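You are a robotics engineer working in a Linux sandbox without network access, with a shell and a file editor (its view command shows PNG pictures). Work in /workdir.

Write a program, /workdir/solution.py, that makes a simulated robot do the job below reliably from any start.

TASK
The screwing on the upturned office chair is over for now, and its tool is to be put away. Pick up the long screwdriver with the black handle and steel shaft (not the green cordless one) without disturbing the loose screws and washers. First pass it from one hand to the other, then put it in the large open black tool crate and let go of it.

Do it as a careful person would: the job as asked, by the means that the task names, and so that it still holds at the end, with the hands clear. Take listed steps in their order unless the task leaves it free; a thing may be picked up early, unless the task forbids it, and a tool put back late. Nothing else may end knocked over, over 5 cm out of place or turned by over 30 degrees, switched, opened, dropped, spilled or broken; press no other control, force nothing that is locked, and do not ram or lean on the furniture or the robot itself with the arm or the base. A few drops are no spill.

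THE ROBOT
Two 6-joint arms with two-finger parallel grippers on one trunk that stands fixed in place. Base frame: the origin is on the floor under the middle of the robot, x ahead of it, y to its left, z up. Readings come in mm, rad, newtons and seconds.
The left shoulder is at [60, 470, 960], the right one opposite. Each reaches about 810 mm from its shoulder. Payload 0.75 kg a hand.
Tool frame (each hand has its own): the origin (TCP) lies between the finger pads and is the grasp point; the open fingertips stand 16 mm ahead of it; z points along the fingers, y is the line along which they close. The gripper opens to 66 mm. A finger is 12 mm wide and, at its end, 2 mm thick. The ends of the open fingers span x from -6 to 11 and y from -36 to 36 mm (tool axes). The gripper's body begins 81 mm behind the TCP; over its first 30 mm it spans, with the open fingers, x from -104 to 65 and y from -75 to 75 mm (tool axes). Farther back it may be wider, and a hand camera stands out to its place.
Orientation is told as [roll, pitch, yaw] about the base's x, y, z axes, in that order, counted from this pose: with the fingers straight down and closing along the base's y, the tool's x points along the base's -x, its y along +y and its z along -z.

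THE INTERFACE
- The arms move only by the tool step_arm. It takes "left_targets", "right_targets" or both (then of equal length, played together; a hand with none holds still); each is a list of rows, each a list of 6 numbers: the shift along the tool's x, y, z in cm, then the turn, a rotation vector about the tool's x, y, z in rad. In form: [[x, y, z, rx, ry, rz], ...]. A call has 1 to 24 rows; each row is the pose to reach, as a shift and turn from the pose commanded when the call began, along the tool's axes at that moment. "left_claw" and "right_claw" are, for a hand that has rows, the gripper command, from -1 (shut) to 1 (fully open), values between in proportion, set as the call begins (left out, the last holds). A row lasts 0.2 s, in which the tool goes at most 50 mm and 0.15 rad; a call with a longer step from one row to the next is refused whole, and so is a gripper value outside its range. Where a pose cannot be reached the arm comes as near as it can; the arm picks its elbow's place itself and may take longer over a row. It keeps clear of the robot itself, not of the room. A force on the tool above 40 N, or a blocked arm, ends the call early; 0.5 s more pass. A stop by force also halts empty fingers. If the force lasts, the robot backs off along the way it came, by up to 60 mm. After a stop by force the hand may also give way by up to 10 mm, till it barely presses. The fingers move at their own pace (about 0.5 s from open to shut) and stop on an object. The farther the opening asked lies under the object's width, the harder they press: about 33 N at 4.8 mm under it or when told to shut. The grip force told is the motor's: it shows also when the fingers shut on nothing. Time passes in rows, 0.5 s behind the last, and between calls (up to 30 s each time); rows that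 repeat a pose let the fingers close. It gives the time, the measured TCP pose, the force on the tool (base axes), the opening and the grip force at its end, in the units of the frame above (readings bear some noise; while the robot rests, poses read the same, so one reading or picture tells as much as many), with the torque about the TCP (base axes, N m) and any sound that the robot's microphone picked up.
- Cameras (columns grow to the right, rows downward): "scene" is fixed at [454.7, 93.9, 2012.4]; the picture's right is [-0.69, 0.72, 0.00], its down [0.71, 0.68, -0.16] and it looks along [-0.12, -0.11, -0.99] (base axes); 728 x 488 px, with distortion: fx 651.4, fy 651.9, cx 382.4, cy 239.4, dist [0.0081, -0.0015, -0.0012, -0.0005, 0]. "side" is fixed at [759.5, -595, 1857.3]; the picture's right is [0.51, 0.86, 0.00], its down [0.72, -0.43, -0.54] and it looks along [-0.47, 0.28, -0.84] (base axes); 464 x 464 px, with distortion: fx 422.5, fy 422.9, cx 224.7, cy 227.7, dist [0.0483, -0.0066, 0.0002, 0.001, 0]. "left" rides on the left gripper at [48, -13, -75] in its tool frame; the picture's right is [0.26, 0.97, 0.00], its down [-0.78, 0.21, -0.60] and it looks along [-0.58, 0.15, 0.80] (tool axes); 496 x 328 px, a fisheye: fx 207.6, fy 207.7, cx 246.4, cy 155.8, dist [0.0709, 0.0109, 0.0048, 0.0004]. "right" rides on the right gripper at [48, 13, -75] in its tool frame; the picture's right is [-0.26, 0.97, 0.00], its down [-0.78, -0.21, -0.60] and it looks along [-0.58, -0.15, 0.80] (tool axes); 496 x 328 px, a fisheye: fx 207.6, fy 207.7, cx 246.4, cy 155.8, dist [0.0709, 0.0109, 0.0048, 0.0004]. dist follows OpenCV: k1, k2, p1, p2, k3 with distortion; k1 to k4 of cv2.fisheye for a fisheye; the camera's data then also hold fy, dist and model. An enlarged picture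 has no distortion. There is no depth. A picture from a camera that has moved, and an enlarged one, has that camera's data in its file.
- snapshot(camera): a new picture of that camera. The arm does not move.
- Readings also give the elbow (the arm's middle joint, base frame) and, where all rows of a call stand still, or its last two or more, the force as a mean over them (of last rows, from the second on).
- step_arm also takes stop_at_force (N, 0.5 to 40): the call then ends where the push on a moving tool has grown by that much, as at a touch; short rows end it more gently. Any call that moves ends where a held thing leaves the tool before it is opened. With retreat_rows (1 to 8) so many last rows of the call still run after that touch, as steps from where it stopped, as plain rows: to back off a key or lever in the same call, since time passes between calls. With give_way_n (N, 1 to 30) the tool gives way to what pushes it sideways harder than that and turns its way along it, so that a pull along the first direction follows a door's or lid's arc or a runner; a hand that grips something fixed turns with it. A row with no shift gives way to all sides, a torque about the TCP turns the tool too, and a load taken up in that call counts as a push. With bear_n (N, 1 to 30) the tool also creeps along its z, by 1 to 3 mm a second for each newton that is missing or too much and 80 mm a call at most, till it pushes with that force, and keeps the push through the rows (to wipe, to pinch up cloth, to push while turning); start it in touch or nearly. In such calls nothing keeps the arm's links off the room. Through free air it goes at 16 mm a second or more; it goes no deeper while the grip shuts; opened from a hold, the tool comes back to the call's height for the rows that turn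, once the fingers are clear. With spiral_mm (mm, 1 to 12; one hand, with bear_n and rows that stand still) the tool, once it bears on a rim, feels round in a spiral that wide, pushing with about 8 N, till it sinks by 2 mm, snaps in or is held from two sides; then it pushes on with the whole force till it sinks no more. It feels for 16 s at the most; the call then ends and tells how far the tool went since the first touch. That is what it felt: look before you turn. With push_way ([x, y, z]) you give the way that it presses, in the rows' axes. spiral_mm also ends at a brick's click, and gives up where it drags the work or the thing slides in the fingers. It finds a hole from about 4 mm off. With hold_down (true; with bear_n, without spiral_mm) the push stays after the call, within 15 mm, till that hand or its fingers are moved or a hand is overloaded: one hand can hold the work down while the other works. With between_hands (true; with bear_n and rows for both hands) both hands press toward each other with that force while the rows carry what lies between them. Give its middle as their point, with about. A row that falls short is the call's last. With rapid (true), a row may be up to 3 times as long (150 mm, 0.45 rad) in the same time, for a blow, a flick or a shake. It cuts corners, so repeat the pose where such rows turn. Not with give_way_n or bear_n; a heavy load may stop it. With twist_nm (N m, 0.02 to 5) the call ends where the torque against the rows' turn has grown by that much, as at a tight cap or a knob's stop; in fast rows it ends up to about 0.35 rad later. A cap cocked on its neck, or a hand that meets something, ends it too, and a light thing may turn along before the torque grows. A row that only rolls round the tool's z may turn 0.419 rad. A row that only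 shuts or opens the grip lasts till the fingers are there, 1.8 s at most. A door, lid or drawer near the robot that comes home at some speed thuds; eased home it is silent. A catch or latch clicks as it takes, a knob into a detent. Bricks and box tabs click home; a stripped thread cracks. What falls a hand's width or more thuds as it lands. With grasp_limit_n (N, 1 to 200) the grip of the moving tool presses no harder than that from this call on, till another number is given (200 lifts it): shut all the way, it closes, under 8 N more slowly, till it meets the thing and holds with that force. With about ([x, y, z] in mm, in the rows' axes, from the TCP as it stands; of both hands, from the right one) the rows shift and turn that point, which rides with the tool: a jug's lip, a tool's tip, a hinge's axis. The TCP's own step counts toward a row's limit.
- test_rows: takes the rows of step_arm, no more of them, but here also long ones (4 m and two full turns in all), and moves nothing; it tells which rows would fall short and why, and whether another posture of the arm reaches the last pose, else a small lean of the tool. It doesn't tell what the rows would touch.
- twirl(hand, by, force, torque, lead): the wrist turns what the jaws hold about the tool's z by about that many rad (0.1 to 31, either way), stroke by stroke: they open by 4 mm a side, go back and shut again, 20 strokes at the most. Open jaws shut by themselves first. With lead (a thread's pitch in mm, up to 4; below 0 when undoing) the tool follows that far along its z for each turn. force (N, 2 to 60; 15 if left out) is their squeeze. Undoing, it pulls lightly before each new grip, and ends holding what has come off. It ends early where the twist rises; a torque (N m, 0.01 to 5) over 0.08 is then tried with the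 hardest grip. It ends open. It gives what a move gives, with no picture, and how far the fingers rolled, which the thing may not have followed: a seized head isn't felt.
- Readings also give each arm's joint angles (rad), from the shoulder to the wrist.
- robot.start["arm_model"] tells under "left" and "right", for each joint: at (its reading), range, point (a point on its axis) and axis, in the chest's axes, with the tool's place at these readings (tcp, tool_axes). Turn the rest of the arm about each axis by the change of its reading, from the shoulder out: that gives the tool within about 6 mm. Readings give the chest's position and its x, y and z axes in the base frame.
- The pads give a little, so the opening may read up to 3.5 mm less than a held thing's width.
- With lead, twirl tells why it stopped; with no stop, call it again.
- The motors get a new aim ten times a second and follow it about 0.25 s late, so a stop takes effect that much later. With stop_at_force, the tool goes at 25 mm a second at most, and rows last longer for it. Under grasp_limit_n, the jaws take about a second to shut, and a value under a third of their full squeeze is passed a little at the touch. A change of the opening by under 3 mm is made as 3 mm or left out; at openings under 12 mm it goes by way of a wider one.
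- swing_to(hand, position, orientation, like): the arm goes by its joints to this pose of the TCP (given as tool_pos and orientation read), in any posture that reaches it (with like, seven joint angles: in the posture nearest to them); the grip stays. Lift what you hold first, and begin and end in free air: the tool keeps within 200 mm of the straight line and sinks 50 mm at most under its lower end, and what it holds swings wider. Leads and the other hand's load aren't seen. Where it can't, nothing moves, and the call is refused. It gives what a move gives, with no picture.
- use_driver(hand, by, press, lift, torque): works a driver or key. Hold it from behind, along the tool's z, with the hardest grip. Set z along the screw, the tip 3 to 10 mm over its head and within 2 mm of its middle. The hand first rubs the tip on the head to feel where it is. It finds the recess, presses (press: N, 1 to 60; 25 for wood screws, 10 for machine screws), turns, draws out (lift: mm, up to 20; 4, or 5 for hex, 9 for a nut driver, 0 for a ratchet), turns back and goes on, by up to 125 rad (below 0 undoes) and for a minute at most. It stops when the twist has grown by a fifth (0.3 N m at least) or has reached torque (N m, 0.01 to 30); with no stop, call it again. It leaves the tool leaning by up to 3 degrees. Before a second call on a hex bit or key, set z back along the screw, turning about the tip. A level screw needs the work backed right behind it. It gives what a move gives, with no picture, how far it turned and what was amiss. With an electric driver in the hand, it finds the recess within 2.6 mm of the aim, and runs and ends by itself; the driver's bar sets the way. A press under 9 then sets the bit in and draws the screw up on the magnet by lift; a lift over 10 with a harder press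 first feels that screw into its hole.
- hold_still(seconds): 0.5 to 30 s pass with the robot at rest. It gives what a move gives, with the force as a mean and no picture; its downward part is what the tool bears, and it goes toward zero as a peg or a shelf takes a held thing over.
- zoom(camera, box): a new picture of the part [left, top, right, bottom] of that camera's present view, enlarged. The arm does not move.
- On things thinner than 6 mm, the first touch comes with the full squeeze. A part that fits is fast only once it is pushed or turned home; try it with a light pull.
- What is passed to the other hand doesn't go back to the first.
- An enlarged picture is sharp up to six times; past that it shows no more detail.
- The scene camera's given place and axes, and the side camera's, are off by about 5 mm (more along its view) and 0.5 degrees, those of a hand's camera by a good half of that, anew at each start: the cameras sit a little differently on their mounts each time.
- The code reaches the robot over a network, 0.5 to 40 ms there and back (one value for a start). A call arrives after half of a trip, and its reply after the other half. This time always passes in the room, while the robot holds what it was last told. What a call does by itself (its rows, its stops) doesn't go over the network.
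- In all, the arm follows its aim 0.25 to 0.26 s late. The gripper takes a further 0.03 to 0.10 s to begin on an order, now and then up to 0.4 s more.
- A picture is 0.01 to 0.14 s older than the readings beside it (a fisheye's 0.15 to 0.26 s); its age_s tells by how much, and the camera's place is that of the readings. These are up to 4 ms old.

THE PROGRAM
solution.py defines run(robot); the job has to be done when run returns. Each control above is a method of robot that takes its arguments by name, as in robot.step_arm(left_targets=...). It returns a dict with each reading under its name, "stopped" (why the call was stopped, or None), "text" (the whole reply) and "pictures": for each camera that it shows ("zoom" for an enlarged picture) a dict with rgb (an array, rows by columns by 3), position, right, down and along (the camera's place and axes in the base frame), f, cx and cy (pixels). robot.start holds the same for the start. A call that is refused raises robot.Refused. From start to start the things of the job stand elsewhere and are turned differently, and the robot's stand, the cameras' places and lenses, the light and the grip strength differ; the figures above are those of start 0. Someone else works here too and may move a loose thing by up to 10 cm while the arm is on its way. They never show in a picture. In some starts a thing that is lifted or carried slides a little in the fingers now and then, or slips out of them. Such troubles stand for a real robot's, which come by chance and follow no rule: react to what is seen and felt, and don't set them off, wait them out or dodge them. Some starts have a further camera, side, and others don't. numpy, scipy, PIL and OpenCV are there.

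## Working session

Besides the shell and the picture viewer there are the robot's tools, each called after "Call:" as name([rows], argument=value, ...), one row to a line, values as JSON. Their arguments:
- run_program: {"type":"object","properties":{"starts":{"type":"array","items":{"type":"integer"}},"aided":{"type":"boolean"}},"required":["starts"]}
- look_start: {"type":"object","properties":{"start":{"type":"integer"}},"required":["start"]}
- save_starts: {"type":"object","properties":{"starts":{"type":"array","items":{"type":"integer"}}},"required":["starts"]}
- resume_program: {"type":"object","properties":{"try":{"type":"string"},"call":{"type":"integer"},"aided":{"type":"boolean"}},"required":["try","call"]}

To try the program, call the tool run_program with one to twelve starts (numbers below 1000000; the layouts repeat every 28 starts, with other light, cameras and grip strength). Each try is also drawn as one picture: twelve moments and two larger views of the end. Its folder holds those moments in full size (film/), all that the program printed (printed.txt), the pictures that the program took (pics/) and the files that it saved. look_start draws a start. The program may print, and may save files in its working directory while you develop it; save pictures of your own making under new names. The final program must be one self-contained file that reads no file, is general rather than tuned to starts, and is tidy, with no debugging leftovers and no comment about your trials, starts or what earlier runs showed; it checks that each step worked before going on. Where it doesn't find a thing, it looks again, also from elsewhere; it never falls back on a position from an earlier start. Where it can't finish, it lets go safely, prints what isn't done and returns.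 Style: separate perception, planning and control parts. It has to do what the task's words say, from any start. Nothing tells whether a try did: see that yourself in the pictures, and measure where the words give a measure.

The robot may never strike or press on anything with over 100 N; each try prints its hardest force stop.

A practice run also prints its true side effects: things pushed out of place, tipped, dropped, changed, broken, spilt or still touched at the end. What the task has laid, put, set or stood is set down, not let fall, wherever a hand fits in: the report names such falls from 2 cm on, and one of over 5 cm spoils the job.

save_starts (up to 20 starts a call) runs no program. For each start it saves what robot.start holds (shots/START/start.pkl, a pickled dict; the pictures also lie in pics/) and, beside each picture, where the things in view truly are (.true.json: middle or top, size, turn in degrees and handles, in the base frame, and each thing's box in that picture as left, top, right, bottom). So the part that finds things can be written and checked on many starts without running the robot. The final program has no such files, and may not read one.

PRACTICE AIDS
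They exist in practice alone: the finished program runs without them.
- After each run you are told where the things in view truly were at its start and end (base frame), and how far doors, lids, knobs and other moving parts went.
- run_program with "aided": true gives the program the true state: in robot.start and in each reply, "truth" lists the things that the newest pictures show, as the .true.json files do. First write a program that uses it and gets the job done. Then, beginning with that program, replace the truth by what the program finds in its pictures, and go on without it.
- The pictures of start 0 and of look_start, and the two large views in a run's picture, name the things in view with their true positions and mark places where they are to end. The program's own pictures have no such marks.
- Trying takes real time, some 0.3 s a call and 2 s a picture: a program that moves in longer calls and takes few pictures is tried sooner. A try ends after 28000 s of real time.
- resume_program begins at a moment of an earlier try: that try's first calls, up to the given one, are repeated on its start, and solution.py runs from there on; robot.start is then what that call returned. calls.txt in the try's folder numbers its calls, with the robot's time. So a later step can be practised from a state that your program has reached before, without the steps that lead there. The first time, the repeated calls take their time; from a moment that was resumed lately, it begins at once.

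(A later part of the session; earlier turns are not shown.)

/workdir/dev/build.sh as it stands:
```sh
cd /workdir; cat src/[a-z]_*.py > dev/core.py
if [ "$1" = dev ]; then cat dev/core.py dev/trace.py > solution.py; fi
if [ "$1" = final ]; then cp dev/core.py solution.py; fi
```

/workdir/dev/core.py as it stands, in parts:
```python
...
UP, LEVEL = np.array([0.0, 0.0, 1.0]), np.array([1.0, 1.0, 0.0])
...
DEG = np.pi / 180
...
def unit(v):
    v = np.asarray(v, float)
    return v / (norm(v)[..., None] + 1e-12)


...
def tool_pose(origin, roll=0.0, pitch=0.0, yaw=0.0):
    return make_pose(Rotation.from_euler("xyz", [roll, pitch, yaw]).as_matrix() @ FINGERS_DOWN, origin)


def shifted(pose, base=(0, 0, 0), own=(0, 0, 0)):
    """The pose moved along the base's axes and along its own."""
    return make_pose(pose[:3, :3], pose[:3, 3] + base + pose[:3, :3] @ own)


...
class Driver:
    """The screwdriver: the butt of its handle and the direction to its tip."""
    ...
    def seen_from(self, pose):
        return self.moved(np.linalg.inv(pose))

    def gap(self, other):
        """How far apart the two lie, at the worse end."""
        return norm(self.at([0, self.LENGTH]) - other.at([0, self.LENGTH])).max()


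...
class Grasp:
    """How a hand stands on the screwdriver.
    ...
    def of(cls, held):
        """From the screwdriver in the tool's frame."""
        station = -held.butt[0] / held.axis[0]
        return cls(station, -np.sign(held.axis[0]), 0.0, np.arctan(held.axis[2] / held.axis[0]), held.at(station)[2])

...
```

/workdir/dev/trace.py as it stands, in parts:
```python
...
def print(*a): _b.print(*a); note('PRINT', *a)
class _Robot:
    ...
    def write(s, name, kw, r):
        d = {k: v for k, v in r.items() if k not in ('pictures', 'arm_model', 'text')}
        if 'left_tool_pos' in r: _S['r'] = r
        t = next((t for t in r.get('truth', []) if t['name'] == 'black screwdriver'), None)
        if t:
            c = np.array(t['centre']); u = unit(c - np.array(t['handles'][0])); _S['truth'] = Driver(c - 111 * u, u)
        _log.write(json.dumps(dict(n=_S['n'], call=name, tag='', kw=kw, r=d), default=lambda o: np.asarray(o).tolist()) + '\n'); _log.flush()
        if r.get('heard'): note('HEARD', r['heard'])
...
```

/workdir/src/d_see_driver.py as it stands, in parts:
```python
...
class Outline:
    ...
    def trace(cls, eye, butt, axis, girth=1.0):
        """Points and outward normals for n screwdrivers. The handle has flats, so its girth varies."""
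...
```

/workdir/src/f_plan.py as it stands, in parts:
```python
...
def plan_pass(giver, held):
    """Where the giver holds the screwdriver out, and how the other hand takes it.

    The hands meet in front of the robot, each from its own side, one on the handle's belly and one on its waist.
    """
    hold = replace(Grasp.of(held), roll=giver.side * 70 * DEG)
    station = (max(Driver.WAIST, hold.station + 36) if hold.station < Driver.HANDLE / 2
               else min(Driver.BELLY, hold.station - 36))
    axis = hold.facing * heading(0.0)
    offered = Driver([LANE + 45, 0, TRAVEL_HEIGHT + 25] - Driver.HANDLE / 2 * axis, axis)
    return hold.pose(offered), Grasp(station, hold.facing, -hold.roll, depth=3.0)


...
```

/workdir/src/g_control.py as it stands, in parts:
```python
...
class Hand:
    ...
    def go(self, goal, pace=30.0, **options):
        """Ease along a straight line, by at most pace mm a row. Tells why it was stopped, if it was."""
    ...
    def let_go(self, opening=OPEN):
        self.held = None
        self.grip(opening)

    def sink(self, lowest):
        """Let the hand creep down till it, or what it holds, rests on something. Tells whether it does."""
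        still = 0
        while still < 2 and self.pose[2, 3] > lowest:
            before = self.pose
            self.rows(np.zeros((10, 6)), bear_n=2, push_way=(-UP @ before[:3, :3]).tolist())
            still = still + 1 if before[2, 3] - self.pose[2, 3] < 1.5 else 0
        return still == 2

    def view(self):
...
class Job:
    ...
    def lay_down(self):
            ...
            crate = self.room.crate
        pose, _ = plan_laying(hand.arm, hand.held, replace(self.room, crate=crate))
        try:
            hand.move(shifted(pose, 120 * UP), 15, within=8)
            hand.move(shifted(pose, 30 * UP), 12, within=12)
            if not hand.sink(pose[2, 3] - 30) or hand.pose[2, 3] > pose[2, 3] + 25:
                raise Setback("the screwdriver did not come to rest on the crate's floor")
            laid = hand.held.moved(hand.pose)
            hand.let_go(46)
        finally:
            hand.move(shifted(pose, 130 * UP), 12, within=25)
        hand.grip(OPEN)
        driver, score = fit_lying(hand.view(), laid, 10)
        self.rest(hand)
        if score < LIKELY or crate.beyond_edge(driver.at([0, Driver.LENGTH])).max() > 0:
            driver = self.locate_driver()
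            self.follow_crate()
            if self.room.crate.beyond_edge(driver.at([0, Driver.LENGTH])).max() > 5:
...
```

```bash
cd /workdir && cat > dev/t13.py <<'EOF'
import sys,json,glob,numpy as np
for run in sys.argv[1:]:
    print(run); L=[json.loads(l) for l in open(run+'/log.jsonl')]
    k=next(i for i,d in enumerate(L) if 'bear_n' in d['kw'])
    for d in L[k-2:k+12]:
        r=d['r']; T={t['name']:t for t in r.get('truth',[])}
        c=T.get('open tool crate'); s=T.get('black screwdriver')
        print(d['n'],d['call'],[k for k in d['kw'] if 'targets' not in k],r.get('left_tool_pos'),r.get('left_wrist_force'),r.get('left_width'),'crate',c and c['centre'],'drv',s and (s['centre'],s['handles'][0]))
EOF
python dev/t13.py runs/009_start15 runs/009_start17 | cut -c1-220; grep -c Setback runs/009_*/trace.txt; tail -22 runs/009_start15/trace.txt | cut -c1-170
```

```text
runs/009_start15
55 step_arm [] [323.5, 260.1, 887.2] [1.6, -2.1, 5.5] 21.2 crate [325.0, 238.0, 800.0] drv ([326.0, 242.0, 887.0], [319.0, 305.0, 891.0])
56 step_arm [] [324.8, 259.3, 798.2] [1.8, -2.4, 5.4] 21.2 crate [325.0, 238.0, 800.0] drv ([328.0, 241.0, 798.0], [321.0, 305.0, 802.0])
57 step_arm ['bear_n', 'push_way'] [325.1, 259.6, 789.4] [2.0, -2.4, 5.6] 21.2 crate [325.0, 238.0, 800.0] drv ([328.0, 242.0, 790.0], [321.0, 305.0, 793.0])
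58 step_arm ['bear_n', 'push_way'] [325.5, 259.9, 780.4] [1.3, -2.2, 5.4] 21.2 crate [325.0, 238.0, 800.0] drv ([328.0, 242.0, 781.0], [321.0, 305.0, 784.0])
59 step_arm ['bear_n', 'push_way'] [325.2, 260.0, 772.9] [2.6, -1.6, 5.3] 21.2 crate [325.0, 238.0, 800.0] drv ([328.0, 242.0, 773.0], [321.0, 305.0, 777.0])
60 step_arm ['bear_n', 'push_way'] [325.2, 260.4, 769.8] [-0.1, -0.3, 7.6] 21.2 crate [325.0, 238.0, 800.0] drv ([328.0, 242.0, 770.0], [321.0, 306.0, 774.0])
61 step_arm ['bear_n', 'push_way'] [325.2, 260.4, 769.8] [-0.1, 0.4, 10.1] 21.2 crate [325.0, 238.0, 800.0] drv ([328.0, 242.0, 770.0], [321.0, 306.0, 774.0])
62 step_arm ['bear_n', 'push_way'] [325.2, 260.4, 769.8] [-0.9, 0.9, 7.4] 21.2 crate [325.0, 238.0, 800.0] drv ([328.0, 242.0, 770.0], [321.0, 306.0, 774.0])
63 step_arm ['left_claw'] [324.1, 259.5, 770.3] [-7.0, 4.0, 8.4] 45.5 crate [336.0, 239.0, 800.0] drv ([323.0, 241.0, 769.0], [313.0, 304.0, 772.0])
64 step_arm [] [320.2, 264.6, 883.7] [-0.6, -0.6, -10.4] 46.2 crate [336.0, 239.0, 800.0] drv ([323.0, 241.0, 769.0], [313.0, 304.0, 772.0])
65 step_arm ['left_claw'] [320.9, 264.2, 885.5] [1.0, 0.3, -7.9] 66.0 crate [336.0, 239.0, 800.0] drv ([323.0, 241.0, 769.0], [313.0, 304.0, 772.0])
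66 snapshot ['camera'] None None None crate [336.0, 239.0, 800.0] drv ([323.0, 241.0, 769.0], [313.0, 304.0, 772.0])
67 step_arm [] [320.5, 265.3, 928.3] [-0.5, -0.2, -10.2] 66.0 crate [336.0, 239.0, 800.0] drv ([323.0, 241.0, 769.0], [313.0, 304.0, 772.0])
68 step_arm [] [276.2, 424.0, 1007.3] [8.3, -3.0, -0.2] 66.0 crate [336.0, 239.0, 800.0] drv ([323.0, 241.0, 769.0], [313.0, 304.0, 772.0])
runs/009_start17
54 step_arm [] [424.9, 88.9, 815.7] [-0.9, 0.7, 3.5] 22.3 crate [416.0, 34.0, 800.0] drv ([420.0, 48.0, 820.0], [421.0, 112.0, 818.0])
55 step_arm [] [419.9, 94.7, 789.9] [3.8, -2.3, 3.7] 22.3 crate [416.0, 34.0, 800.0] drv ([415.0, 53.0, 792.0], [415.0, 117.0, 792.0])
56 step_arm ['bear_n', 'push_way'] [419.3, 94.7, 773.9] [1.6, -2.0, 4.0] 22.3 crate [416.0, 34.0, 800.0] drv ([414.0, 53.0, 776.0], [415.0, 117.0, 776.0])
57 step_arm ['bear_n', 'push_way'] [419.1, 94.7, 769.8] [2.8, -2.3, 8.5] 22.3 crate [416.0, 34.0, 800.0] drv ([414.0, 53.0, 773.0], [415.0, 117.0, 772.0])
58 step_arm ['bear_n', 'push_way'] [419.1, 94.7, 769.8] [2.1, -3.2, 9.1] 22.3 crate [416.0, 34.0, 800.0] drv ([414.0, 53.0, 773.0], [415.0, 117.0, 772.0])
59 step_arm ['bear_n', 'push_way'] [419.1, 94.7, 769.8] [1.0, -1.3, 8.9] 22.3 crate [416.0, 34.0, 800.0] drv ([414.0, 53.0, 773.0], [415.0, 117.0, 772.0])
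60 step_arm ['left_claw'] [421.6, 95.5, 770.7] [0.2, 2.5, 6.5] 45.9 crate [408.0, 35.0, 800.0] drv ([408.0, 53.0, 769.0], [409.0, 117.0, 772.0])
61 step_arm [] [412.6, 96.8, 863.0] [0.7, 1.3, -7.8] 46.3 crate [408.0, 35.0, 800.0] drv ([408.0, 53.0, 769.0], [409.0, 117.0, 772.0])
62 step_arm [] [418.2, 91.7, 890.8] [-0.1, 0.0, -8.6] 46.3 crate [408.0, 35.0, 800.0] drv ([408.0, 53.0, 769.0], [409.0, 117.0, 772.0])
63 step_arm ['left_claw'] [418.3, 91.9, 891.1] [0.8, -1.7, 0.3] 66.0 crate [408.0, 35.0, 800.0] drv ([408.0, 53.0, 769.0], [409.0, 117.0, 772.0])
64 snapshot ['camera'] None None None crate [408.0, 35.0, 800.0] drv ([408.0, 53.0, 769.0], [409.0, 117.0, 772.0])
65 step_arm [] [416.8, 92.9, 929.7] [0.0, -0.1, -8.8] 66.0 crate [408.0, 35.0, 800.0] drv ([408.0, 53.0, 769.0], [409.0, 117.0, 772.0])
66 step_arm [] [299.1, 377.9, 1002.1] [11.2, -5.1, 2.4] 66.0 crate [408.0, 35.0, 800.0] drv ([408.0, 53.0, 769.0], [409.0, 117.0, 772.0])
67 step_arm [] [269.8, 440.5, 1011.5] [9.0, -3.2, 1.2] 66.0 crate [408.0, 35.0, 800.0] drv ([408.0, 53.0, 769.0], [409.0, 117.0, 772.0])
runs/009_start10/trace.txt:0
runs/009_start11/trace.txt:0
runs/009_start13/trace.txt:0
runs/009_start15/trace.txt:0
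runs/009_start16/trace.txt:0
runs/009_start17/trace.txt:0
runs/009_start18/trace.txt:0
runs/009_start8/trace.txt:0
 43 right to [318. -82. 985.] err [ 1.   2.4 -8.2] 1deg F [11. 10. -5.] w 66.0 
 44 right to [ 270. -440. 1010.] err [-2.8 -1.8 -1.6] 1deg F [ 4.  2. -6.] w 66.0 
 44 ==== done pass_over time 94.4
 45    fit 0.36 [347. -21. 959.] az 2 el -3 left s95 y1.0 z4.9 yaw -0 pitch 5 | moved 12 | true [357. -13. 966.] az -3 el -1
 47    Crate 0.63 [316.1 233.3] 96
 47    plan_laying [314.6 248.2 771.3] cost 3
 49 left to [315. 248. 930.] err [-0.7  0.7  1.9] 0deg F [11. -9.  0.] w 21.2 
 51    Crate 0.73 [316.1 236.9] 96
 52    fit 0.66 [310. 274. 926.] az -85 el -4 left s84 y-1.6 z7.1 yaw -1 pitch 3 | moved 14 | true [312. 283. 936.] az -88 el -5
 53    wire 0.30 [-5.  -6.5 -6.6] [-3.7 -0.2  3.6]
 53    plan_laying [323.9 260.1 767.5] cost 3
 54 left to [324. 260. 888.] err [ 0.8 -1.6 11.2] 2deg F [ 1. -2.  6.] w 21.2 
 55 left to [324. 260. 888.] err [-0.4 -0.  -0.3] 0deg F [ 2. -2.  6.] w 21.2 
 56 left to [324. 260. 798.] err [ 0.9 -0.8  0.7] 0deg F [ 2. -2.  5.] w 21.2 
 63 left grip 46 -> 45.5 0.1 F [-7.  4.  8.]
 64 left to [324. 260. 898.] err [ -3.7   4.5 -13.8] 2deg F [ -1.  -1. -10.] w 46.2 
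 65 left grip 66 -> 66.0 0.0 F [ 1.  0. -8.]
 66    fit 0.75 [315. 288. 767.] az -79 el -6 left s72 y0.6 z120.0 yaw 2 pitch -0 | moved 11 | true [315. 292. 771.] az -81 el -3
 67 left to [321. 264. 930.] err [-0.4  1.1 -1.7] 0deg F [ -0.  -0. -10.] w 66.0 
 69 left to [ 270.  440. 1010.] err [0.6 0.  0.4] 0deg F [12. -2.  3.] w 66.0 
 69 ==== done lay_down time 147.5
 69 PRINT Done: the screwdriver was passed to the other hand and lies in the crate.
```

```bash
cd /workdir && for s in $(ls shots | sort -n); do if ! ls shots/$s/pics/*side.png >/dev/null 2>&1; then echo -n "noside:$s "; fi; done; echo; cat > dev/slide.py <<'EOF'
import sys,json,glob,numpy as np
sys.path.insert(0,'/workdir/dev')
from core import *
np.set_printoptions(suppress=True,precision=0,linewidth=200)
for run in sys.argv[1:]:
    L=[json.loads(l) for l in open(run+'/log.jsonl')]; out=run[-8:]; last=None; lastd=None
    for d in L:
        r=d['r']; T={t['name']:t for t in r.get('truth',[])}; s=T.get('black screwdriver')
        if not s or 'left_width' not in r: continue
        c=np.array(s['centre']); u=unit(c-np.array(s['handles'][0])); D=Driver(c-111*u,u)
        H=[h for h in('left','right') if 15<r[h+'_width']<40 and r[h+'_grasp_force']>5]
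        if len(H)==1:
            h=H[0]; l=D.seen_from(tool_pose(r[h+'_tool_pos'],*r[h+'_orientation'])); g=Grasp.of(l); cur=(h,g.station,g.depth,g.pitch/DEG,r[h+'_width'])
            if last is None or last[0]!=h or max(abs(a-b) for a,b in zip(cur[1:],last[1:]))>3: out+=' %d%s s%.0f z%.0f p%.0f w%.0f|'%(d['n'],h[0].upper(),*cur[1:]); last=cur
        elif not H and lastd is not None and D.gap(lastd)>6: out+=' %d MOVED %.0f|'%(d['n'],D.gap(lastd))
        lastd=D
    print(out)
EOF
python dev/slide.py runs/009_* runs/007_*
```

```text
_start10 20R s33 z14 p1 w31| 37L s75 z-2 p1 w23| 43L s87 z0 p3 w22| 44L s90 z4 p3 w22|
_start11 22R s31 z4 p-2 w34| 27R s27 z2 p1 w34| 39L s84 z1 p2 w22| 45L s95 z1 p-1 w22| 57L s95 z3 p-5 w22| 59 MOVED 10|
_start13 23R s28 z10 p-1 w32| 28R s18 z7 p4 w31| 42L s99 z16 p-2 w23| 48L s93 z7 p1 w23| 55L s86 z5 p2 w22| 56L s83 z4 p-2 w22| 66 MOVED 8|
_start15 24R s30 z-2 p-3 w33| 30R s22 z-7 p0 w33| 42L s87 z-4 p2 w21| 48L s91 z-3 p1 w21| 63 MOVED 11|
_start16 22R s31 z-1 p-5 w33| 29R s27 z-4 p-3 w33| 41L s92 z-3 p-5 w21| 47L s94 z-7 p-4 w21| 48L s99 z-5 p-4 w21| 60 MOVED 14| 61 MOVED 12|
_start17 21R s28 z7 p-4 w33| 26R s15 z0 p2 w33| 40L s79 z-2 p5 w22| 46L s73 z0 p5 w22| 47L s69 z-2 p5 w22| 60 MOVED 12|
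_start18 20R s34 z5 p3 w33| 25R s41 z9 p0 w33| 37L s86 z10 p3 w24|
9_start8 24R s30 z3 p-3 w34| 29R s25 z-1 p-1 w34| 34R s22 z-3 p-0 w34| 41L s91 z4 p1 w22| 60 MOVED 10| 61 MOVED 7|
7_start0 23R s34 z-0 p-0 w33| 28R s40 z5 p-4 w33| 40L s84 z3 p0 w23| 47L s81 z4 p1 w23| 55 MOVED 18|
_start14 23R s33 z11 p2 w32| 24R s33 z12 p-4 w31| 28R s37 z15 p-6 w31| 40L s94 z8 p-2 w22| 46L s87 z5 p2 w22| 55 MOVED 9| 56 MOVED 29|
_start21 32R s33 z8 p3 w34| 37R s46 z13 p-4 w32| 49L s89 z13 p0 w23| 55L s93 z8 p-0 w22| 80L s92 z8 p3 w22|
7_start9 22R s25 z8 p-5 w32| 27R s11 z-2 p2 w32| 48L s84 z-21 p-0 w24| 54L s95 z-15 p1 w24| 55L s96 z-12 p0 w24| 64 MOVED 20|
```

```bash
cd /workdir && python - <<'EOF'
def sub(path, old, new):
    s=open(path).read(); assert s.count(old)==1,(path,old,s.count(old)); open(path,'w').write(s.replace(old,new))
sub('src/f_plan.py','-hold.roll, depth=3.0)','-hold.roll, depth=6.0)')
sub('src/g_control.py','''        return still == 2
''','''        self.go(shifted(self.pose, 8 * UP))  # Takes the load off; the joints stick, so the hand stays.
        return still == 2
''')
sub('src/g_control.py','''            hand.let_go(46)
        finally''','''            hand.let_go(hand.width + 18)
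        finally''')
EOF
sh dev/build.sh dev; cat > dev/sumr.py <<'EOF'
import sys,glob,re
for run in sys.argv[1:]:
    t=open(run+'/trace.txt').read().splitlines()
    f=[l for l in t if ' fit ' in l]
    print(run[5:], 'fits', ' '.join(re.search(r'fit (\S+)',l)[1][-2:]+('L' if ' left ' in l else 'R' if ' right ' in l else 'z') for l in f), '|', ' ; '.join(l.strip()[:110] for l in t if 'Setback' in l or 'HEARD' in l or 'stopped in' in l))
EOF
python dev/sumr.py runs/009_*
```

```text
009_start10 fits 67z 75R 75R 75R 73R 64R 76R 66R 50L 57L 58L 62R 45L 52L 74L | 
009_start11 fits 76z 75R 75R 69R 62R 59R 72R 72R 54L 56L 59L 59R 55L 43L 78L | 
009_start13 fits 76z 71R 73R 68R 69R 66R 61R 68R 62R 57L 54L 53L 57L 61L 35L 46L 85L | 
009_start15 fits 73z 75R 67R 66R 63R 61R 74R 62R 55L 56L 52L 57R 36L 66L 75L | 
009_start16 fits 86z 73R 69R 64R 60R 59R 71R 63R 49L 60L 57L 57R 42L 41L 76L | 
009_start17 fits 73z 79R 76R 71R 72R 63R 73R 63R 56L 52L 56L 50L 58L 54L 74L 80L | 
009_start18 fits 80z 73R 73R 70R 66R 61R 76R 68R 57L 61L 65L 67L 62L 74L 77L | 
009_start8 fits 33z 32z 73z 71R 66R 61R 61R 59R 77R 65R 51L 51L 51L 57L 51L 65L 75L | 
```

Call:
run_program(starts=[19,20,22,23,24,25,26,27], aided=true)

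```text
start 19: the program ran to its end; ended at 131 s after 62 calls; force stops 0; side effects: none; picture: runs/010_start19/film.png
truly, at the start (base frame, mm): black screwdriver middle [693.0, -370.0, 838.0], turned -147.0 degrees; open tool crate middle [363.0, 139.0, 800.0], turned -76.0 degrees; castor middle [647.0, -54.0, 1269.0], turned -90.0 degrees; wheels of the front left castor middle [647.0, -56.0, 1282.0], turned to -0.0 degrees (shut 0.0, open 360.0)
truly, at the end (base frame, mm): black screwdriver middle [371.0, 149.0, 769.0], turned 18.0 degrees; open tool crate middle [363.0, 139.0, 800.0], turned -76.0 degrees; cross-head screw middle [563.0, 442.0, 758.0], turned -114.0 degrees; cross-head screw middle [563.0, 400.0, 758.0], turned -82.0 degrees; scrap of clear wrapping film middle [616.0, -425.0, 830.0], its own corners [[596.0, -388.0, 825.0], [586.0, -456.0, 825.0], [635.0, -459.0, 825.0], [644.0, -400.0, 825.0]], 87% lying open; cross-head screw middle [568.0, 424.0, 758.0], turned -126.0 degrees; front right castor socket middle [596.0, -399.0, 1230.0], turned to 0.0 degrees (shut 0.0, open 360.0); cross-head screw middle [573.0, 375.0, 758.0], turned 174.0 degrees; red screw tray middle [580.0, 410.0, 762.0], turned -90.0 degrees; washer middle [568.0, 530.0, 755.0], turned -90.0 degrees; washer middle [563.0, 556.0, 755.0], turned -90.0 degrees; cross-head screw middle [592.0, 419.0, 758.0], turned 140.0 degrees; washer middle [558.0, 577.0, 755.0], turned -90.0 degrees; cross-head screw middle [601.0, 377.0, 758.0], turned -54.0 degrees; castor middle [596.0, -415.0, 1268.0], turned -90.0 degrees; washer middle [592.0, 528.0, 755.0], turned -90.0 degrees
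truly, parts that move: wheels of the front left castor turns from 0 (shut) to 360 (open) degrees: -0 at the start, -0 to -0 on the way, -0 at the end; wheels of the front right castor turns from 0 (shut) to 360 (open) degrees: -0 at the start, -0 to -0 on the way, -0 at the end; front right castor socket turns from 0 (shut) to 360 (open) degrees: 0 at the start, 0 to 0 on the way, 0 at the end; front right plate thread slides from 0 (shut) to 0 (open) mm: -0 at the start, -0 to -0 on the way, -0 at the end; tilt tension knob turns from 0 (shut) to 1080 (open) degrees: 360 at the start, 360 to 360 on the way, 360 at the end; tilt housing turns from 0 (shut) to 14 (open) degrees: -0 at the start, -0 to -0 on the way, -0 at the end; front left plate thread slides from 0 (shut) to 0 (open) mm: -0 at the start, -0 to -0 on the way, -0 at the end; right bench drawer slides from 0 (shut) to 330 (open) mm: 0 at the start, 0 to 0 on the way, 0 at the end
Done: the screwdriver was passed to the other hand and lies in the crate.

start 20: the program ran to its end; ended at 137 s after 66 calls; force stops 0; side effects: none; picture: runs/010_start20/film.png
truly, at the start (base frame, mm): black screwdriver middle [643.0, -370.0, 838.0], turned -147.0 degrees; open tool crate middle [316.0, 67.0, 800.0], turned 91.0 degrees; front right castor socket middle [546.0, -399.0, 1230.0], turned to 0.0 degrees (shut 0.0, open 360.0); castor middle [546.0, -415.0, 1269.0], turned -90.0 degrees; wheels of the front right castor middle [546.0, -417.0, 1282.0], turned to -0.0 degrees (shut 0.0, open 360.0); scrap of clear wrapping film middle [566.0, -425.0, 830.0], its own corners [[546.0, -388.0, 825.0], [536.0, -457.0, 825.0], [585.0, -459.0, 825.0], [594.0, -401.0, 825.0]],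 87% lying open; cross-head screw middle [615.0, -465.0, 815.0], turned -90.0 degrees; cross-head screw middle [654.0, -231.0, 829.0], turned -62.0 degrees; castor middle [597.0, -54.0, 1269.0], turned -90.0 degrees; wheels of the front left castor middle [597.0, -56.0, 1282.0], turned to -0.0 degrees (shut 0.0, open 360.0); cross-head screw middle [665.0, -237.0, 829.0], turned -78.0 degrees; long cross-head screw middle [656.0, -208.0, 829.0], turned -37.0 degrees; washer middle [669.0, -249.0, 826.0], turned -90.0 degrees; tilt tension knob middle [740.0, -247.0, 911.0], turned to 360.0 degrees (shut 0.0, open 1080.0); right bench drawer middle [384.0, -121.0, 623.0], slid to 0.0 (shut 0.0, open 330.0)
truly, at the end (base frame, mm): black screwdriver middle [304.0, 60.0, 767.0], turned 4.0 degrees; open tool crate middle [316.0, 67.0, 800.0], turned 91.0 degrees; scrap of clear wrapping film middle [566.0, -425.0, 830.0], its own corners [[546.0, -388.0, 825.0], [536.0, -457.0, 825.0], [585.0, -459.0, 825.0], [594.0, -401.0, 825.0]], 87% lying open; front right castor socket middle [546.0, -399.0, 1230.0], turned to 0.0 degrees (shut 0.0, open 360.0); cross-head screw middle [524.0, 374.0, 758.0], turned 174.0 degrees; red screw tray middle [530.0, 410.0, 762.0], turned -90.0 degrees; castor middle [546.0, -415.0, 1268.0], turned -90.0 degrees; wheels of the front right castor middle [546.0, -417.0, 1282.0], turned to -0.0 degrees (shut 0.0, open 360.0); cross-head screw middle [615.0, -465.0, 815.0], turned -90.0 degrees; left bench drawer middle [385.0, 496.0, 623.0], slid to 0.0 (shut 0.0, open 330.0)
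truly, parts that move: front right castor socket turns from 0 (shut) to 360 (open) degrees: 0 at the start, 0 to 0 on the way, 0 at the end; wheels of the front right castor turns from 0 (shut) to 360 (open) degrees: -0 at the start, -0 to -0 on the way, -0 at the end; wheels of the front left castor turns from 0 (shut) to 360 (open) degrees: -0 at the start, -0 to -0 on the way, 0 at the end; tilt tension knob turns from 0 (shut) to 1080 (open) degrees: 360 at the start, 360 to 360 on the way, 360 at the end; right bench drawer slides from 0 (shut) to 330 (open) mm: 0 at the start, 0 to 0 on the way, 0 at the end; left bench drawer slides from 0 (shut) to 330 (open) mm: 0 at the start, 0 to 0 on the way, 0 at the end; driver bit turns from 0 (shut) to 360 (open) degrees: 0 at the start, 0 to 0 on the way, 0 at the end; front right plate thread slides from 0 (shut) to 0 (open) mm: -0 at the start, -0 to -0 on the way, -0 at the end
Done: the screwdriver was passed to the other hand and lies in the crate.

start 22: the program ran to its end; ended at 140 s after 66 calls; force stops 0; side effects: none; picture: runs/010_start22/film.png
truly, at the start (base frame, mm): black screwdriver middle [643.0, -320.0, 838.0], turned -147.0 degrees; open tool crate middle [355.0, 151.0, 800.0], turned 83.0 degrees; castor middle [597.0, -4.0, 1269.0], turned -90.0 degrees; wheels of the front left castor middle [597.0, -6.0, 1282.0], turned to -0.0 degrees (shut 0.0, open 360.0); left front armrest thread middle [575.0, 0.0, 790.0], slid to -0.0 (shut 0.0, open 0.0)
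truly, at the end (base frame, mm): black screwdriver middle [362.0, 173.0, 769.0], turned 177.0 degrees; open tool crate middle [355.0, 151.0, 800.0], turned 83.0 degrees; scrap of clear wrapping film middle [566.0, -375.0, 830.0], its own corners [[546.0, -338.0, 825.0], [536.0, -406.0, 825.0], [585.0, -409.0, 825.0], [594.0, -350.0, 825.0]], 87% lying open; red screw tray middle [530.0, 460.0, 762.0], turned -90.0 degrees; front right castor socket middle [546.0, -349.0, 1230.0], turned to 0.0 degrees (shut 0.0, open 360.0); castor middle [546.0, -365.0, 1268.0], turned -90.0 degrees; wheels of the front right castor middle [546.0, -367.0, 1282.0], turned to -0.0 degrees (shut 0.0, open 360.0); cross-head screw middle [615.0, -415.0, 815.0], turned -90.0 degrees; blue washer tray middle [530.0, 620.0, 762.0], turned -90.0 degrees; left bench drawer middle [385.0, 546.0, 623.0], slid to 0.0 (shut 0.0, open 330.0); washer middle [544.0, 628.0, 755.0], turned -90.0 degrees
truly, parts that move: wheels of the front left castor turns from 0 (shut) to 360 (open) degrees: -0 at the start, -0 to -0 on the way, -0 at the end; left front armrest thread slides from 0 (shut) to 0 (open) mm: -0 at the start, -0 to -0 on the way, -0 at the end; front right castor socket turns from 0 (shut) to 360 (open) degrees: 0 at the start, 0 to 0 on the way, 0 at the end; wheels of the front right castor turns from 0 (shut) to 360 (open) degrees: -0 at the start, -0 to -0 on the way, -0 at the end; left bench drawer slides from 0 (shut) to 330 (open) mm: 0 at the start, 0 to 0 on the way, 0 at the end; front right plate thread slides from 0 (shut) to 0 (open) mm: -0 at the start, -0 to -0 on the way, -0 at the end; right bench drawer slides from 0 (shut) to 330 (open) mm: 0 at the start, 0 to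 0 on the way, 0 at the end; tilt tension knob turns from 0 (shut) to 1080 (open) degrees: 360 at the start, 360 to 360 on the way, 360 at the end
Done: the screwdriver was passed to the other hand and lies in the crate.

start 23: the program ran to its end; ended at 139 s after 66 calls; force stops 0; side effects: none; picture: runs/010_start23/film.png
truly, at the start (base frame, mm): black screwdriver middle [643.0, -370.0, 838.0], turned -147.0 degrees; open tool crate middle [356.0, 23.0, 800.0], turned 90.0 degrees; front right castor socket middle [546.0, -399.0, 1230.0], turned to 0.0 degrees (shut 0.0, open 360.0); castor middle [546.0, -415.0, 1269.0], turned -90.0 degrees; wheels of the front right castor middle [546.0, -417.0, 1282.0], turned to -0.0 degrees (shut 0.0, open 360.0); wheels of the front left castor middle [597.0, -56.0, 1282.0], turned to -0.0 degrees (shut 0.0, open 360.0); castor middle [597.0, -54.0, 1269.0], turned -90.0 degrees; left front armrest thread middle [575.0, -50.0, 790.0], slid to -0.0 (shut 0.0, open 0.0); scrap of clear wrapping film middle [566.0, -425.0, 830.0], its own corners [[546.0, -388.0, 825.0], [536.0, -457.0, 825.0], [585.0, -459.0, 825.0], [594.0, -401.0, 825.0]], 87% lying open; right bench drawer middle [384.0, -121.0, 623.0], slid to 0.0 (shut 0.0, open 330.0)
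truly, at the end (base frame, mm): black screwdriver middle [343.0, 17.0, 767.0], turned 2.0 degrees; open tool crate middle [351.0, 23.0, 800.0], turned 90.0 degrees; scrap of clear wrapping film middle [566.0, -425.0, 830.0], its own corners [[546.0, -388.0, 825.0], [536.0, -457.0, 825.0], [585.0, -459.0, 825.0], [594.0, -401.0, 825.0]], 87% lying open; front right castor socket middle [546.0, -399.0, 1230.0], turned to 0.0 degrees (shut 0.0, open 360.0); red screw tray middle [530.0, 410.0, 762.0], turned -90.0 degrees; castor middle [546.0, -415.0, 1268.0], turned -90.0 degrees; blue washer tray middle [530.0, 570.0, 762.0], turned -90.0 degrees; wheels of the front right castor middle [546.0, -417.0, 1282.0], turned to -0.0 degrees (shut 0.0, open 360.0); cross-head screw middle [615.0, -465.0, 815.0], turned -90.0 degrees; screw-in key middle [640.0, 482.0, 791.0], slid to -0.0 (shut 0.0, open 3.0); screw-out key middle [640.0, 508.0, 791.0], slid to -0.0 (shut 0.0, open 3.0)
truly, parts that move: front right castor socket turns from 0 (shut) to 360 (open) degrees: 0 at the start, 0 to 0 on the way, 0 at the end; wheels of the front right castor turns from 0 (shut) to 360 (open) degrees: -0 at the start, -0 to -0 on the way, -0 at the end; wheels of the front left castor turns from 0 (shut) to 360 (open) degrees: -0 at the start, -0 to -0 on the way, 0 at the end; left front armrest thread slides from 0 (shut) to 0 (open) mm: -0 at the start, -0 to -0 on the way, -0 at the end; right bench drawer slides from 0 (shut) to 330 (open) mm: 0 at the start, 0 to 0 on the way, 0 at the end; left bench drawer slides from 0 (shut) to 330 (open) mm: 0 at the start, 0 to 0 on the way, 0 at the end; tilt tension knob turns from 0 (shut) to 1080 (open) degrees: 360 at the start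, 360 to 360 on the way, 360 at the end; tilt housing turns from 0 (shut) to 14 (open) degrees: -0 at the start, -0 to -0 on the way, -0 at the end
Done: the screwdriver was passed to the other hand and lies in the crate.

start 24: the program ran to its end; ended at 141 s after 68 calls; force stops 0; side effects: none; picture: runs/010_start24/film.png
truly, at the start (base frame, mm): black screwdriver middle [693.0, -320.0, 838.0], turned -147.0 degrees; open tool crate middle [390.0, 204.0, 800.0], turned 89.0 degrees; castor middle [647.0, -4.0, 1269.0], turned -90.0 degrees; wheels of the front left castor middle [647.0, -6.0, 1282.0], turned to -0.0 degrees (shut 0.0, open 360.0)
truly, at the end (base frame, mm): black screwdriver middle [392.0, 217.0, 769.0], turned -177.0 degrees; open tool crate middle [390.0, 204.0, 800.0], turned 89.0 degrees; cross-head screw middle [563.0, 450.0, 758.0], turned -82.0 degrees; cross-head screw middle [563.0, 492.0, 758.0], turned -114.0 degrees; cross-head screw middle [568.0, 474.0, 758.0], turned -126.0 degrees; cross-head screw middle [573.0, 425.0, 758.0], turned 174.0 degrees; red screw tray middle [580.0, 460.0, 762.0], turned -90.0 degrees; scrap of clear wrapping film middle [616.0, -375.0, 830.0], its own corners [[596.0, -338.0, 825.0], [586.0, -406.0, 825.0], [635.0, -409.0, 825.0], [644.0, -350.0, 825.0]], 87% lying open; cross-head screw middle [592.0, 469.0, 758.0], turned 140.0 degrees; cross-head screw middle [601.0, 427.0, 758.0], turned -54.0 degrees; washer middle [568.0, 580.0, 755.0], turned -90.0 degrees; washer middle [563.0, 606.0, 755.0], turned -90.0 degrees; washer middle [558.0, 627.0, 755.0], turned -90.0 degrees; castor middle [596.0, -365.0, 1268.0], turned -90.0 degrees; washer middle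 [592.0, 578.0, 755.0], turned -90.0 degrees; wheels of the front right castor middle [596.0, -367.0, 1282.0], turned to -0.0 degrees (shut 0.0, open 360.0)
truly, parts that move: wheels of the front left castor turns from 0 (shut) to 360 (open) degrees: -0 at the start, -0 to -0 on the way, -0 at the end; wheels of the front right castor turns from 0 (shut) to 360 (open) degrees: -0 at the start, -0 to -0 on the way, -0 at the end; front right plate thread slides from 0 (shut) to 0 (open) mm: -0 at the start, -0 to -0 on the way, -0 at the end; tilt tension knob turns from 0 (shut) to 1080 (open) degrees: 360 at the start, 360 to 360 on the way, 360 at the end; tilt housing turns from 0 (shut) to 14 (open) degrees: -0 at the start, -0 to -0 on the way, -0 at the end; front left plate thread slides from 0 (shut) to 0 (open) mm: -0 at the start, -0 to -0 on the way, -0 at the end; right bench drawer slides from 0 (shut) to 330 (open) mm: 0 at the start, 0 to 0 on the way, 0 at the end; left bench drawer slides from 0 (shut) to 330 (open) mm: 0 at the start, 0 to 0 on the way, 0 at the end
Done: the screwdriver was passed to the other hand and lies in the crate.

start 25: the program ran to its end; ended at 142 s after 66 calls; force stops 0; side effects: none; picture: runs/010_start25/film.png
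truly, at the start (base frame, mm): black screwdriver middle [593.0, -320.0, 838.0], turned -147.0 degrees; open tool crate middle [335.0, 204.0, 800.0], turned -87.0 degrees; castor middle [547.0, -4.0, 1269.0], turned -90.0 degrees; wheels of the front left castor middle [547.0, -6.0, 1282.0], turned to -0.0 degrees (shut 0.0, open 360.0); long cross-head screw middle [606.0, -158.0, 829.0], turned -37.0 degrees; cross-head screw middle [604.0, -181.0, 829.0], turned -62.0 degrees; cross-head screw middle [615.0, -187.0, 829.0], turned -78.0 degrees
truly, at the end (base frame, mm): black screwdriver middle [329.0, 194.0, 769.0], turned 4.0 degrees; open tool crate middle [335.0, 204.0, 800.0], turned -87.0 degrees; scrap of clear wrapping film middle [516.0, -375.0, 830.0], its own corners [[496.0, -338.0, 825.0], [486.0, -406.0, 825.0], [535.0, -409.0, 825.0], [544.0, -351.0, 825.0]], 87% lying open; cross-head screw middle [463.0, 450.0, 758.0], turned -81.0 degrees; cross-head screw middle [463.0, 492.0, 758.0], turned -114.0 degrees; cross-head screw middle [468.0, 474.0, 758.0], turned -126.0 degrees; cross-head screw middle [474.0, 425.0, 758.0], turned 174.0 degrees; red screw tray middle [481.0, 460.0, 762.0], turned -90.0 degrees; cross-head screw middle [492.0, 469.0, 758.0], turned 140.0 degrees; cross-head screw middle [501.0, 427.0, 758.0], turned -54.0 degrees; washer middle [468.0, 579.0, 755.0], turned -90.0 degrees; cross-head screw middle [565.0, -415.0, 815.0], turned -90.0 degrees; castor middle [496.0, -365.0, 1268.0], turned -90.0 degrees; wheels of the front right castor middle [496.0, -367.0, 1282.0], turned to -0.0 degrees (shut 0.0, open 360.0); washer middle [463.0, 606.0, 755.0], turned -90.0 degrees; washer middle [492.0, 578.0, 755.0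], turned -90.0 degrees
truly, parts that move: wheels of the front left castor turns from 0 (shut) to 360 (open) degrees: -0 at the start, -0 to -0 on the way, -0 at the end; wheels of the front right castor turns from 0 (shut) to 360 (open) degrees: -0 at the start, -0 to -0 on the way, -0 at the end; tilt tension knob turns from 0 (shut) to 1080 (open) degrees: 360 at the start, 360 to 360 on the way, 360 at the end; front right plate thread slides from 0 (shut) to 0 (open) mm: -0 at the start, -0 to -0 on the way, -0 at the end; tilt housing turns from 0 (shut) to 14 (open) degrees: -0 at the start, -0 to -0 on the way, -0 at the end; front left plate thread slides from 0 (shut) to 0 (open) mm: -0 at the start, -0 to -0 on the way, -0 at the end; driver bit turns from 0 (shut) to 360 (open) degrees: 0 at the start, 0 to 0 on the way, 0 at the end
Done: the screwdriver was passed to the other hand and lies in the crate.

start 26: the program ran to its end; ended at 137 s after 65 calls; force stops 0; side effects: none; picture: runs/010_start26/film.png
truly, at the start (base frame, mm): black screwdriver middle [593.0, -270.0, 838.0], turned -147.0 degrees; open tool crate middle [342.0, 49.0, 800.0], turned 92.0 degrees; castor middle [496.0, -315.0, 1269.0], turned -90.0 degrees; wheels of the front right castor middle [496.0, -317.0, 1282.0], turned to -0.0 degrees (shut 0.0, open 360.0); castor middle [547.0, 46.0, 1269.0], turned -90.0 degrees; wheels of the front left castor middle [547.0, 44.0, 1282.0], turned to -0.0 degrees (shut 0.0, open 360.0); long cross-head screw middle [606.0, -108.0, 829.0], turned -37.0 degrees; scrap of clear wrapping film middle [516.0, -325.0, 830.0], its own corners [[496.0, -288.0, 825.0], [486.0, -356.0, 825.0], [535.0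, -359.0, 825.0], [544.0, -300.0, 825.0]], 87% lying open; cross-head screw middle [658.0, 40.0, 815.0], turned -90.0 degrees; cross-head screw middle [604.0, -131.0, 829.0], turned -62.0 degrees; cross-head screw middle [615.0, -137.0, 829.0], turned -77.0 degrees; washer middle [619.0, -149.0, 826.0], turned -90.0 degrees; tilt tension knob middle [690.0, -146.0, 911.0], turned to 360.0 degrees (shut 0.0, open 1080.0); cross-head screw middle [709.0, -37.0, 829.0], turned 62.0 degrees; cross-head screw middle [704.0, -58.0, 829.0], turned 18.0 degrees; cross-head screw middle [723.0, -60.0, 829.0], turned -11.0 degrees
truly, at the end (base frame, mm): black screwdriver middle [315.0, 29.0, 769.0], turned 0.0 degrees; open tool crate middle [342.0, 49.0, 800.0], turned 92.0 degrees; cross-head screw middle [463.0, 500.0, 758.0], turned -82.0 degrees; cross-head screw middle [473.0, 475.0, 758.0], turned 174.0 degrees; cross-head screw middle [468.0, 524.0, 758.0], turned -126.0 degrees; scrap of clear wrapping film middle [516.0, -325.0, 830.0], its own corners [[496.0, -288.0, 825.0], [486.0, -356.0, 825.0], [535.0, -359.0, 825.0], [544.0, -300.0, 825.0]], 87% lying open; cross-head screw middle [463.0, 542.0, 758.0], turned -114.0 degrees; red screw tray middle [480.0, 510.0, 762.0], turned -90.0 degrees; cross-head screw middle [492.0, 519.0, 758.0], turned 140.0 degrees; cross-head screw middle [501.0, 477.0, 758.0], turned -54.0 degrees; cross-head screw middle [565.0, -365.0, 815.0], turned -90.0 degrees; washer middle [468.0, 630.0, 755.0], turned -90.0 degrees; castor middle [496.0, -315.0, 1268.0], turned -90.0 degrees; wheels of the front right castor middle [496.0, -317.0, 1282.0], turned to -0.0 degrees (shut 0.0, open 360.0); blue washer tray middle [480.0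, 670.0, 762.0], turned -90.0 degrees; driver bit middle [590.0, 513.0, 770.0], turned to 0.0 degrees (shut 0.0, open 360.0)
truly, parts that move: wheels of the front right castor turns from 0 (shut) to 360 (open) degrees: -0 at the start, -0 to -0 on the way, -0 at the end; wheels of the front left castor turns from 0 (shut) to 360 (open) degrees: -0 at the start, -0 to -0 on the way, -0 at the end; tilt tension knob turns from 0 (shut) to 1080 (open) degrees: 360 at the start, 360 to 360 on the way, 360 at the end; front right plate thread slides from 0 (shut) to 0 (open) mm: -0 at the start, -0 to -0 on the way, -0 at the end; tilt housing turns from 0 (shut) to 14 (open) degrees: -0 at the start, -0 to -0 on the way, -0 at the end; front left plate thread slides from 0 (shut) to 0 (open) mm: -0 at the start, -0 to -0 on the way, -0 at the end; left front armrest thread slides from 0 (shut) to 0 (open) mm: -0 at the start, -0 to -0 on the way, -0 at the end; driver bit turns from 0 (shut) to 360 (open) degrees: 0 at the start, 0 to 0 on the way, 0 at the end
Done: the screwdriver was passed to the other hand and lies in the crate.

start 27: the program ran to its end; ended at 141 s after 69 calls; force stops 0; side effects: none; picture: runs/010_start27/film.png
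truly, at the start (base frame, mm): black screwdriver middle [693.0, -370.0, 838.0], turned -147.0 degrees; open tool crate middle [360.0, -19.0, 800.0], turned 85.0 degrees; castor middle [596.0, -415.0, 1269.0], turned -90.0 degrees; wheels of the front right castor middle [596.0, -417.0, 1282.0], turned to -0.0 degrees (shut 0.0, open 360.0); castor middle [647.0, -54.0, 1269.0], turned -90.0 degrees; wheels of the front left castor middle [647.0, -56.0, 1282.0], turned to -0.0 degrees (shut 0.0, open 360.0); scrap of clear wrapping film middle [616.0, -425.0, 830.0], its own corners [[596.0, -388.0, 825.0], [586.0, -456.0, 825.0], [635.0, -459.0, 825.0], [644.0, -400.0, 825.0]], 87% lying open; right bench drawer middle [435.0, -121.0, 623.0], slid to 0.0 (shut 0.0, open 330.0)
truly, at the end (base frame, mm): black screwdriver middle [356.0, -6.0, 767.0], turned -2.0 degrees; open tool crate middle [360.0, -19.0, 800.0], turned 85.0 degrees; scrap of clear wrapping film middle [616.0, -425.0, 830.0], its own corners [[596.0, -388.0, 825.0], [586.0, -456.0, 825.0], [635.0, -459.0, 825.0], [644.0, -400.0, 825.0]], 87% lying open; red screw tray middle [580.0, 410.0, 762.0], turned -90.0 degrees; castor middle [596.0, -415.0, 1268.0], turned -90.0 degrees; left bench drawer middle [435.0, 496.0, 623.0], slid to 0.0 (shut 0.0, open 330.0); wheels of the front right castor middle [596.0, -417.0, 1282.0], turned to -0.0 degrees (shut 0.0, open 360.0); cross-head screw middle [665.0, -465.0, 815.0], turned -90.0 degrees
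truly, parts that move: wheels of the front right castor turns from 0 (shut) to 360 (open) degrees: -0 at the start, -0 to -0 on the way, -0 at the end; wheels of the front left castor turns from 0 (shut) to 360 (open) degrees: -0 at the start, -0 to -0 on the way, -0 at the end; right bench drawer slides from 0 (shut) to 330 (open) mm: 0 at the start, 0 to 0 on the way, 0 at the end; left bench drawer slides from 0 (shut) to 330 (open) mm: 0 at the start, 0 to 0 on the way, 0 at the end; front right plate thread slides from 0 (shut) to 0 (open) mm: -0 at the start, -0 to -0 on the way, -0 at the end; tilt tension knob turns from 0 (shut) to 1080 (open) degrees: 360 at the start, 360 to 360 on the way, 360 at the end; tilt housing turns from 0 (shut) to 14 (open) degrees: -0 at the start, -0 to -0 on the way, -0 at the end; front left plate thread slides from 0 (shut) to 0 (open) mm: -0 at the start, -0 to -0 on the way, -0 at the end
Done: the screwdriver was passed to the other hand and lies in the crate.
```

```bash
cd /workdir && python dev/sumr.py runs/010_*; python dev/slide.py runs/010_*; cat runs/010_start26/printed.txt; ls runs/010_start26 | head -30
```

```text
010_start19 fits 86z 77R 75R 73R 67R 60R 72R 62R 58L 61L 65L 61R 50L 63L 75L | 
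010_start20 fits 77z 75R 71R 73R 62R 58R 72R 63R 59L 54L 52L 58L 52L 73L 80L | 
010_start22 fits 72z 78R 75R 70R 64R 60R 73R 62R 47L 53L 54L 63R 58L 52L 77L | 
010_start23 fits 66z 75R 76R 70R 65R 59R 70R 58R 69L 51L 49L 56L 34L 66L 83L | 
010_start24 fits 48z 28z 74z 74R 75R 72R 68R 64R 76R 63R 50L 53L 59L 63R 58L 44L 73L | 
010_start25 fits 74z 73R 71R 64R 62R 57R 73R 67R 54L 62L 69L 75L 69L 73L 75L | 
010_start26 fits 72z 73R 73R 71R 66R 58R 71R 62R 52L 59L 61L 68L 59L 66L 84L | 
010_start27 fits 31z 30z 44z 49z 71R 74R 71R 66R 57R 75R 61R 49L 53L 53L 50L 47L 72L 83L | 
_start19 19R s34 z11 p-0 w34| 36L s71 z-2 p2 w22| 42L s83 z-2 p2 w22| 43L s87 z2 p2 w22|
_start20 21R s31 z4 p-2 w34| 26R s28 z1 p-1 w33| 38L s96 z14 p-0 w24| 44L s89 z12 p1 w23| 54L s86 z10 p-0 w23|
_start22 23R s36 z3 p2 w33| 28R s41 z5 p-1 w33| 40L s78 z1 p4 w24| 46L s87 z4 p0 w24|
_start23 22R s27 z5 p-3 w34| 27R s16 z-2 p1 w32| 39L s89 z7 p-2 w22| 45L s81 z5 p-1 w22| 46L s76 z1 p-1 w21|
_start24 26R s37 z5 p0 w32| 43L s86 z1 p2 w22| 61L s88 z3 p-2 w22|
_start25 22R s31 z-1 p-3 w32| 39L s93 z9 p1 w23| 45L s85 z9 p1 w23| 46L s81 z5 p1 w23|
_start26 21R s32 z6 p3 w34| 26R s38 z8 p-1 w34| 38L s113 z26 p-8 w24| 44L s89 z20 p-6 w24| 45L s82 z9 p-7 w24| 59 MOVED 14|
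_start27 27R s32 z10 p1 w34| 32R s36 z12 p-1 w33| 44L s99 z12 p-1 w23| 50L s93 z11 p-1 w23| 51L s91 z7 p-2 w23|
Done: the screwdriver was passed to the other hand and lies in the crate.
calls.txt
film
film.png
fit_007_01.jpg
fit_011_02.jpg
fit_014_03.jpg
fit_016_04.jpg
fit_018_05.jpg
fit_020_06.jpg
fit_025_07.jpg
fit_028_08.jpg
fit_030_09.jpg
fit_032_10.jpg
fit_034_11.jpg
fit_036_12.jpg
fit_041_13.jpg
fit_048_14.jpg
fit_049_15.jpg
fit_062_16.jpg
log.jsonl
pics
printed.txt
solution.py
trace.txt
```

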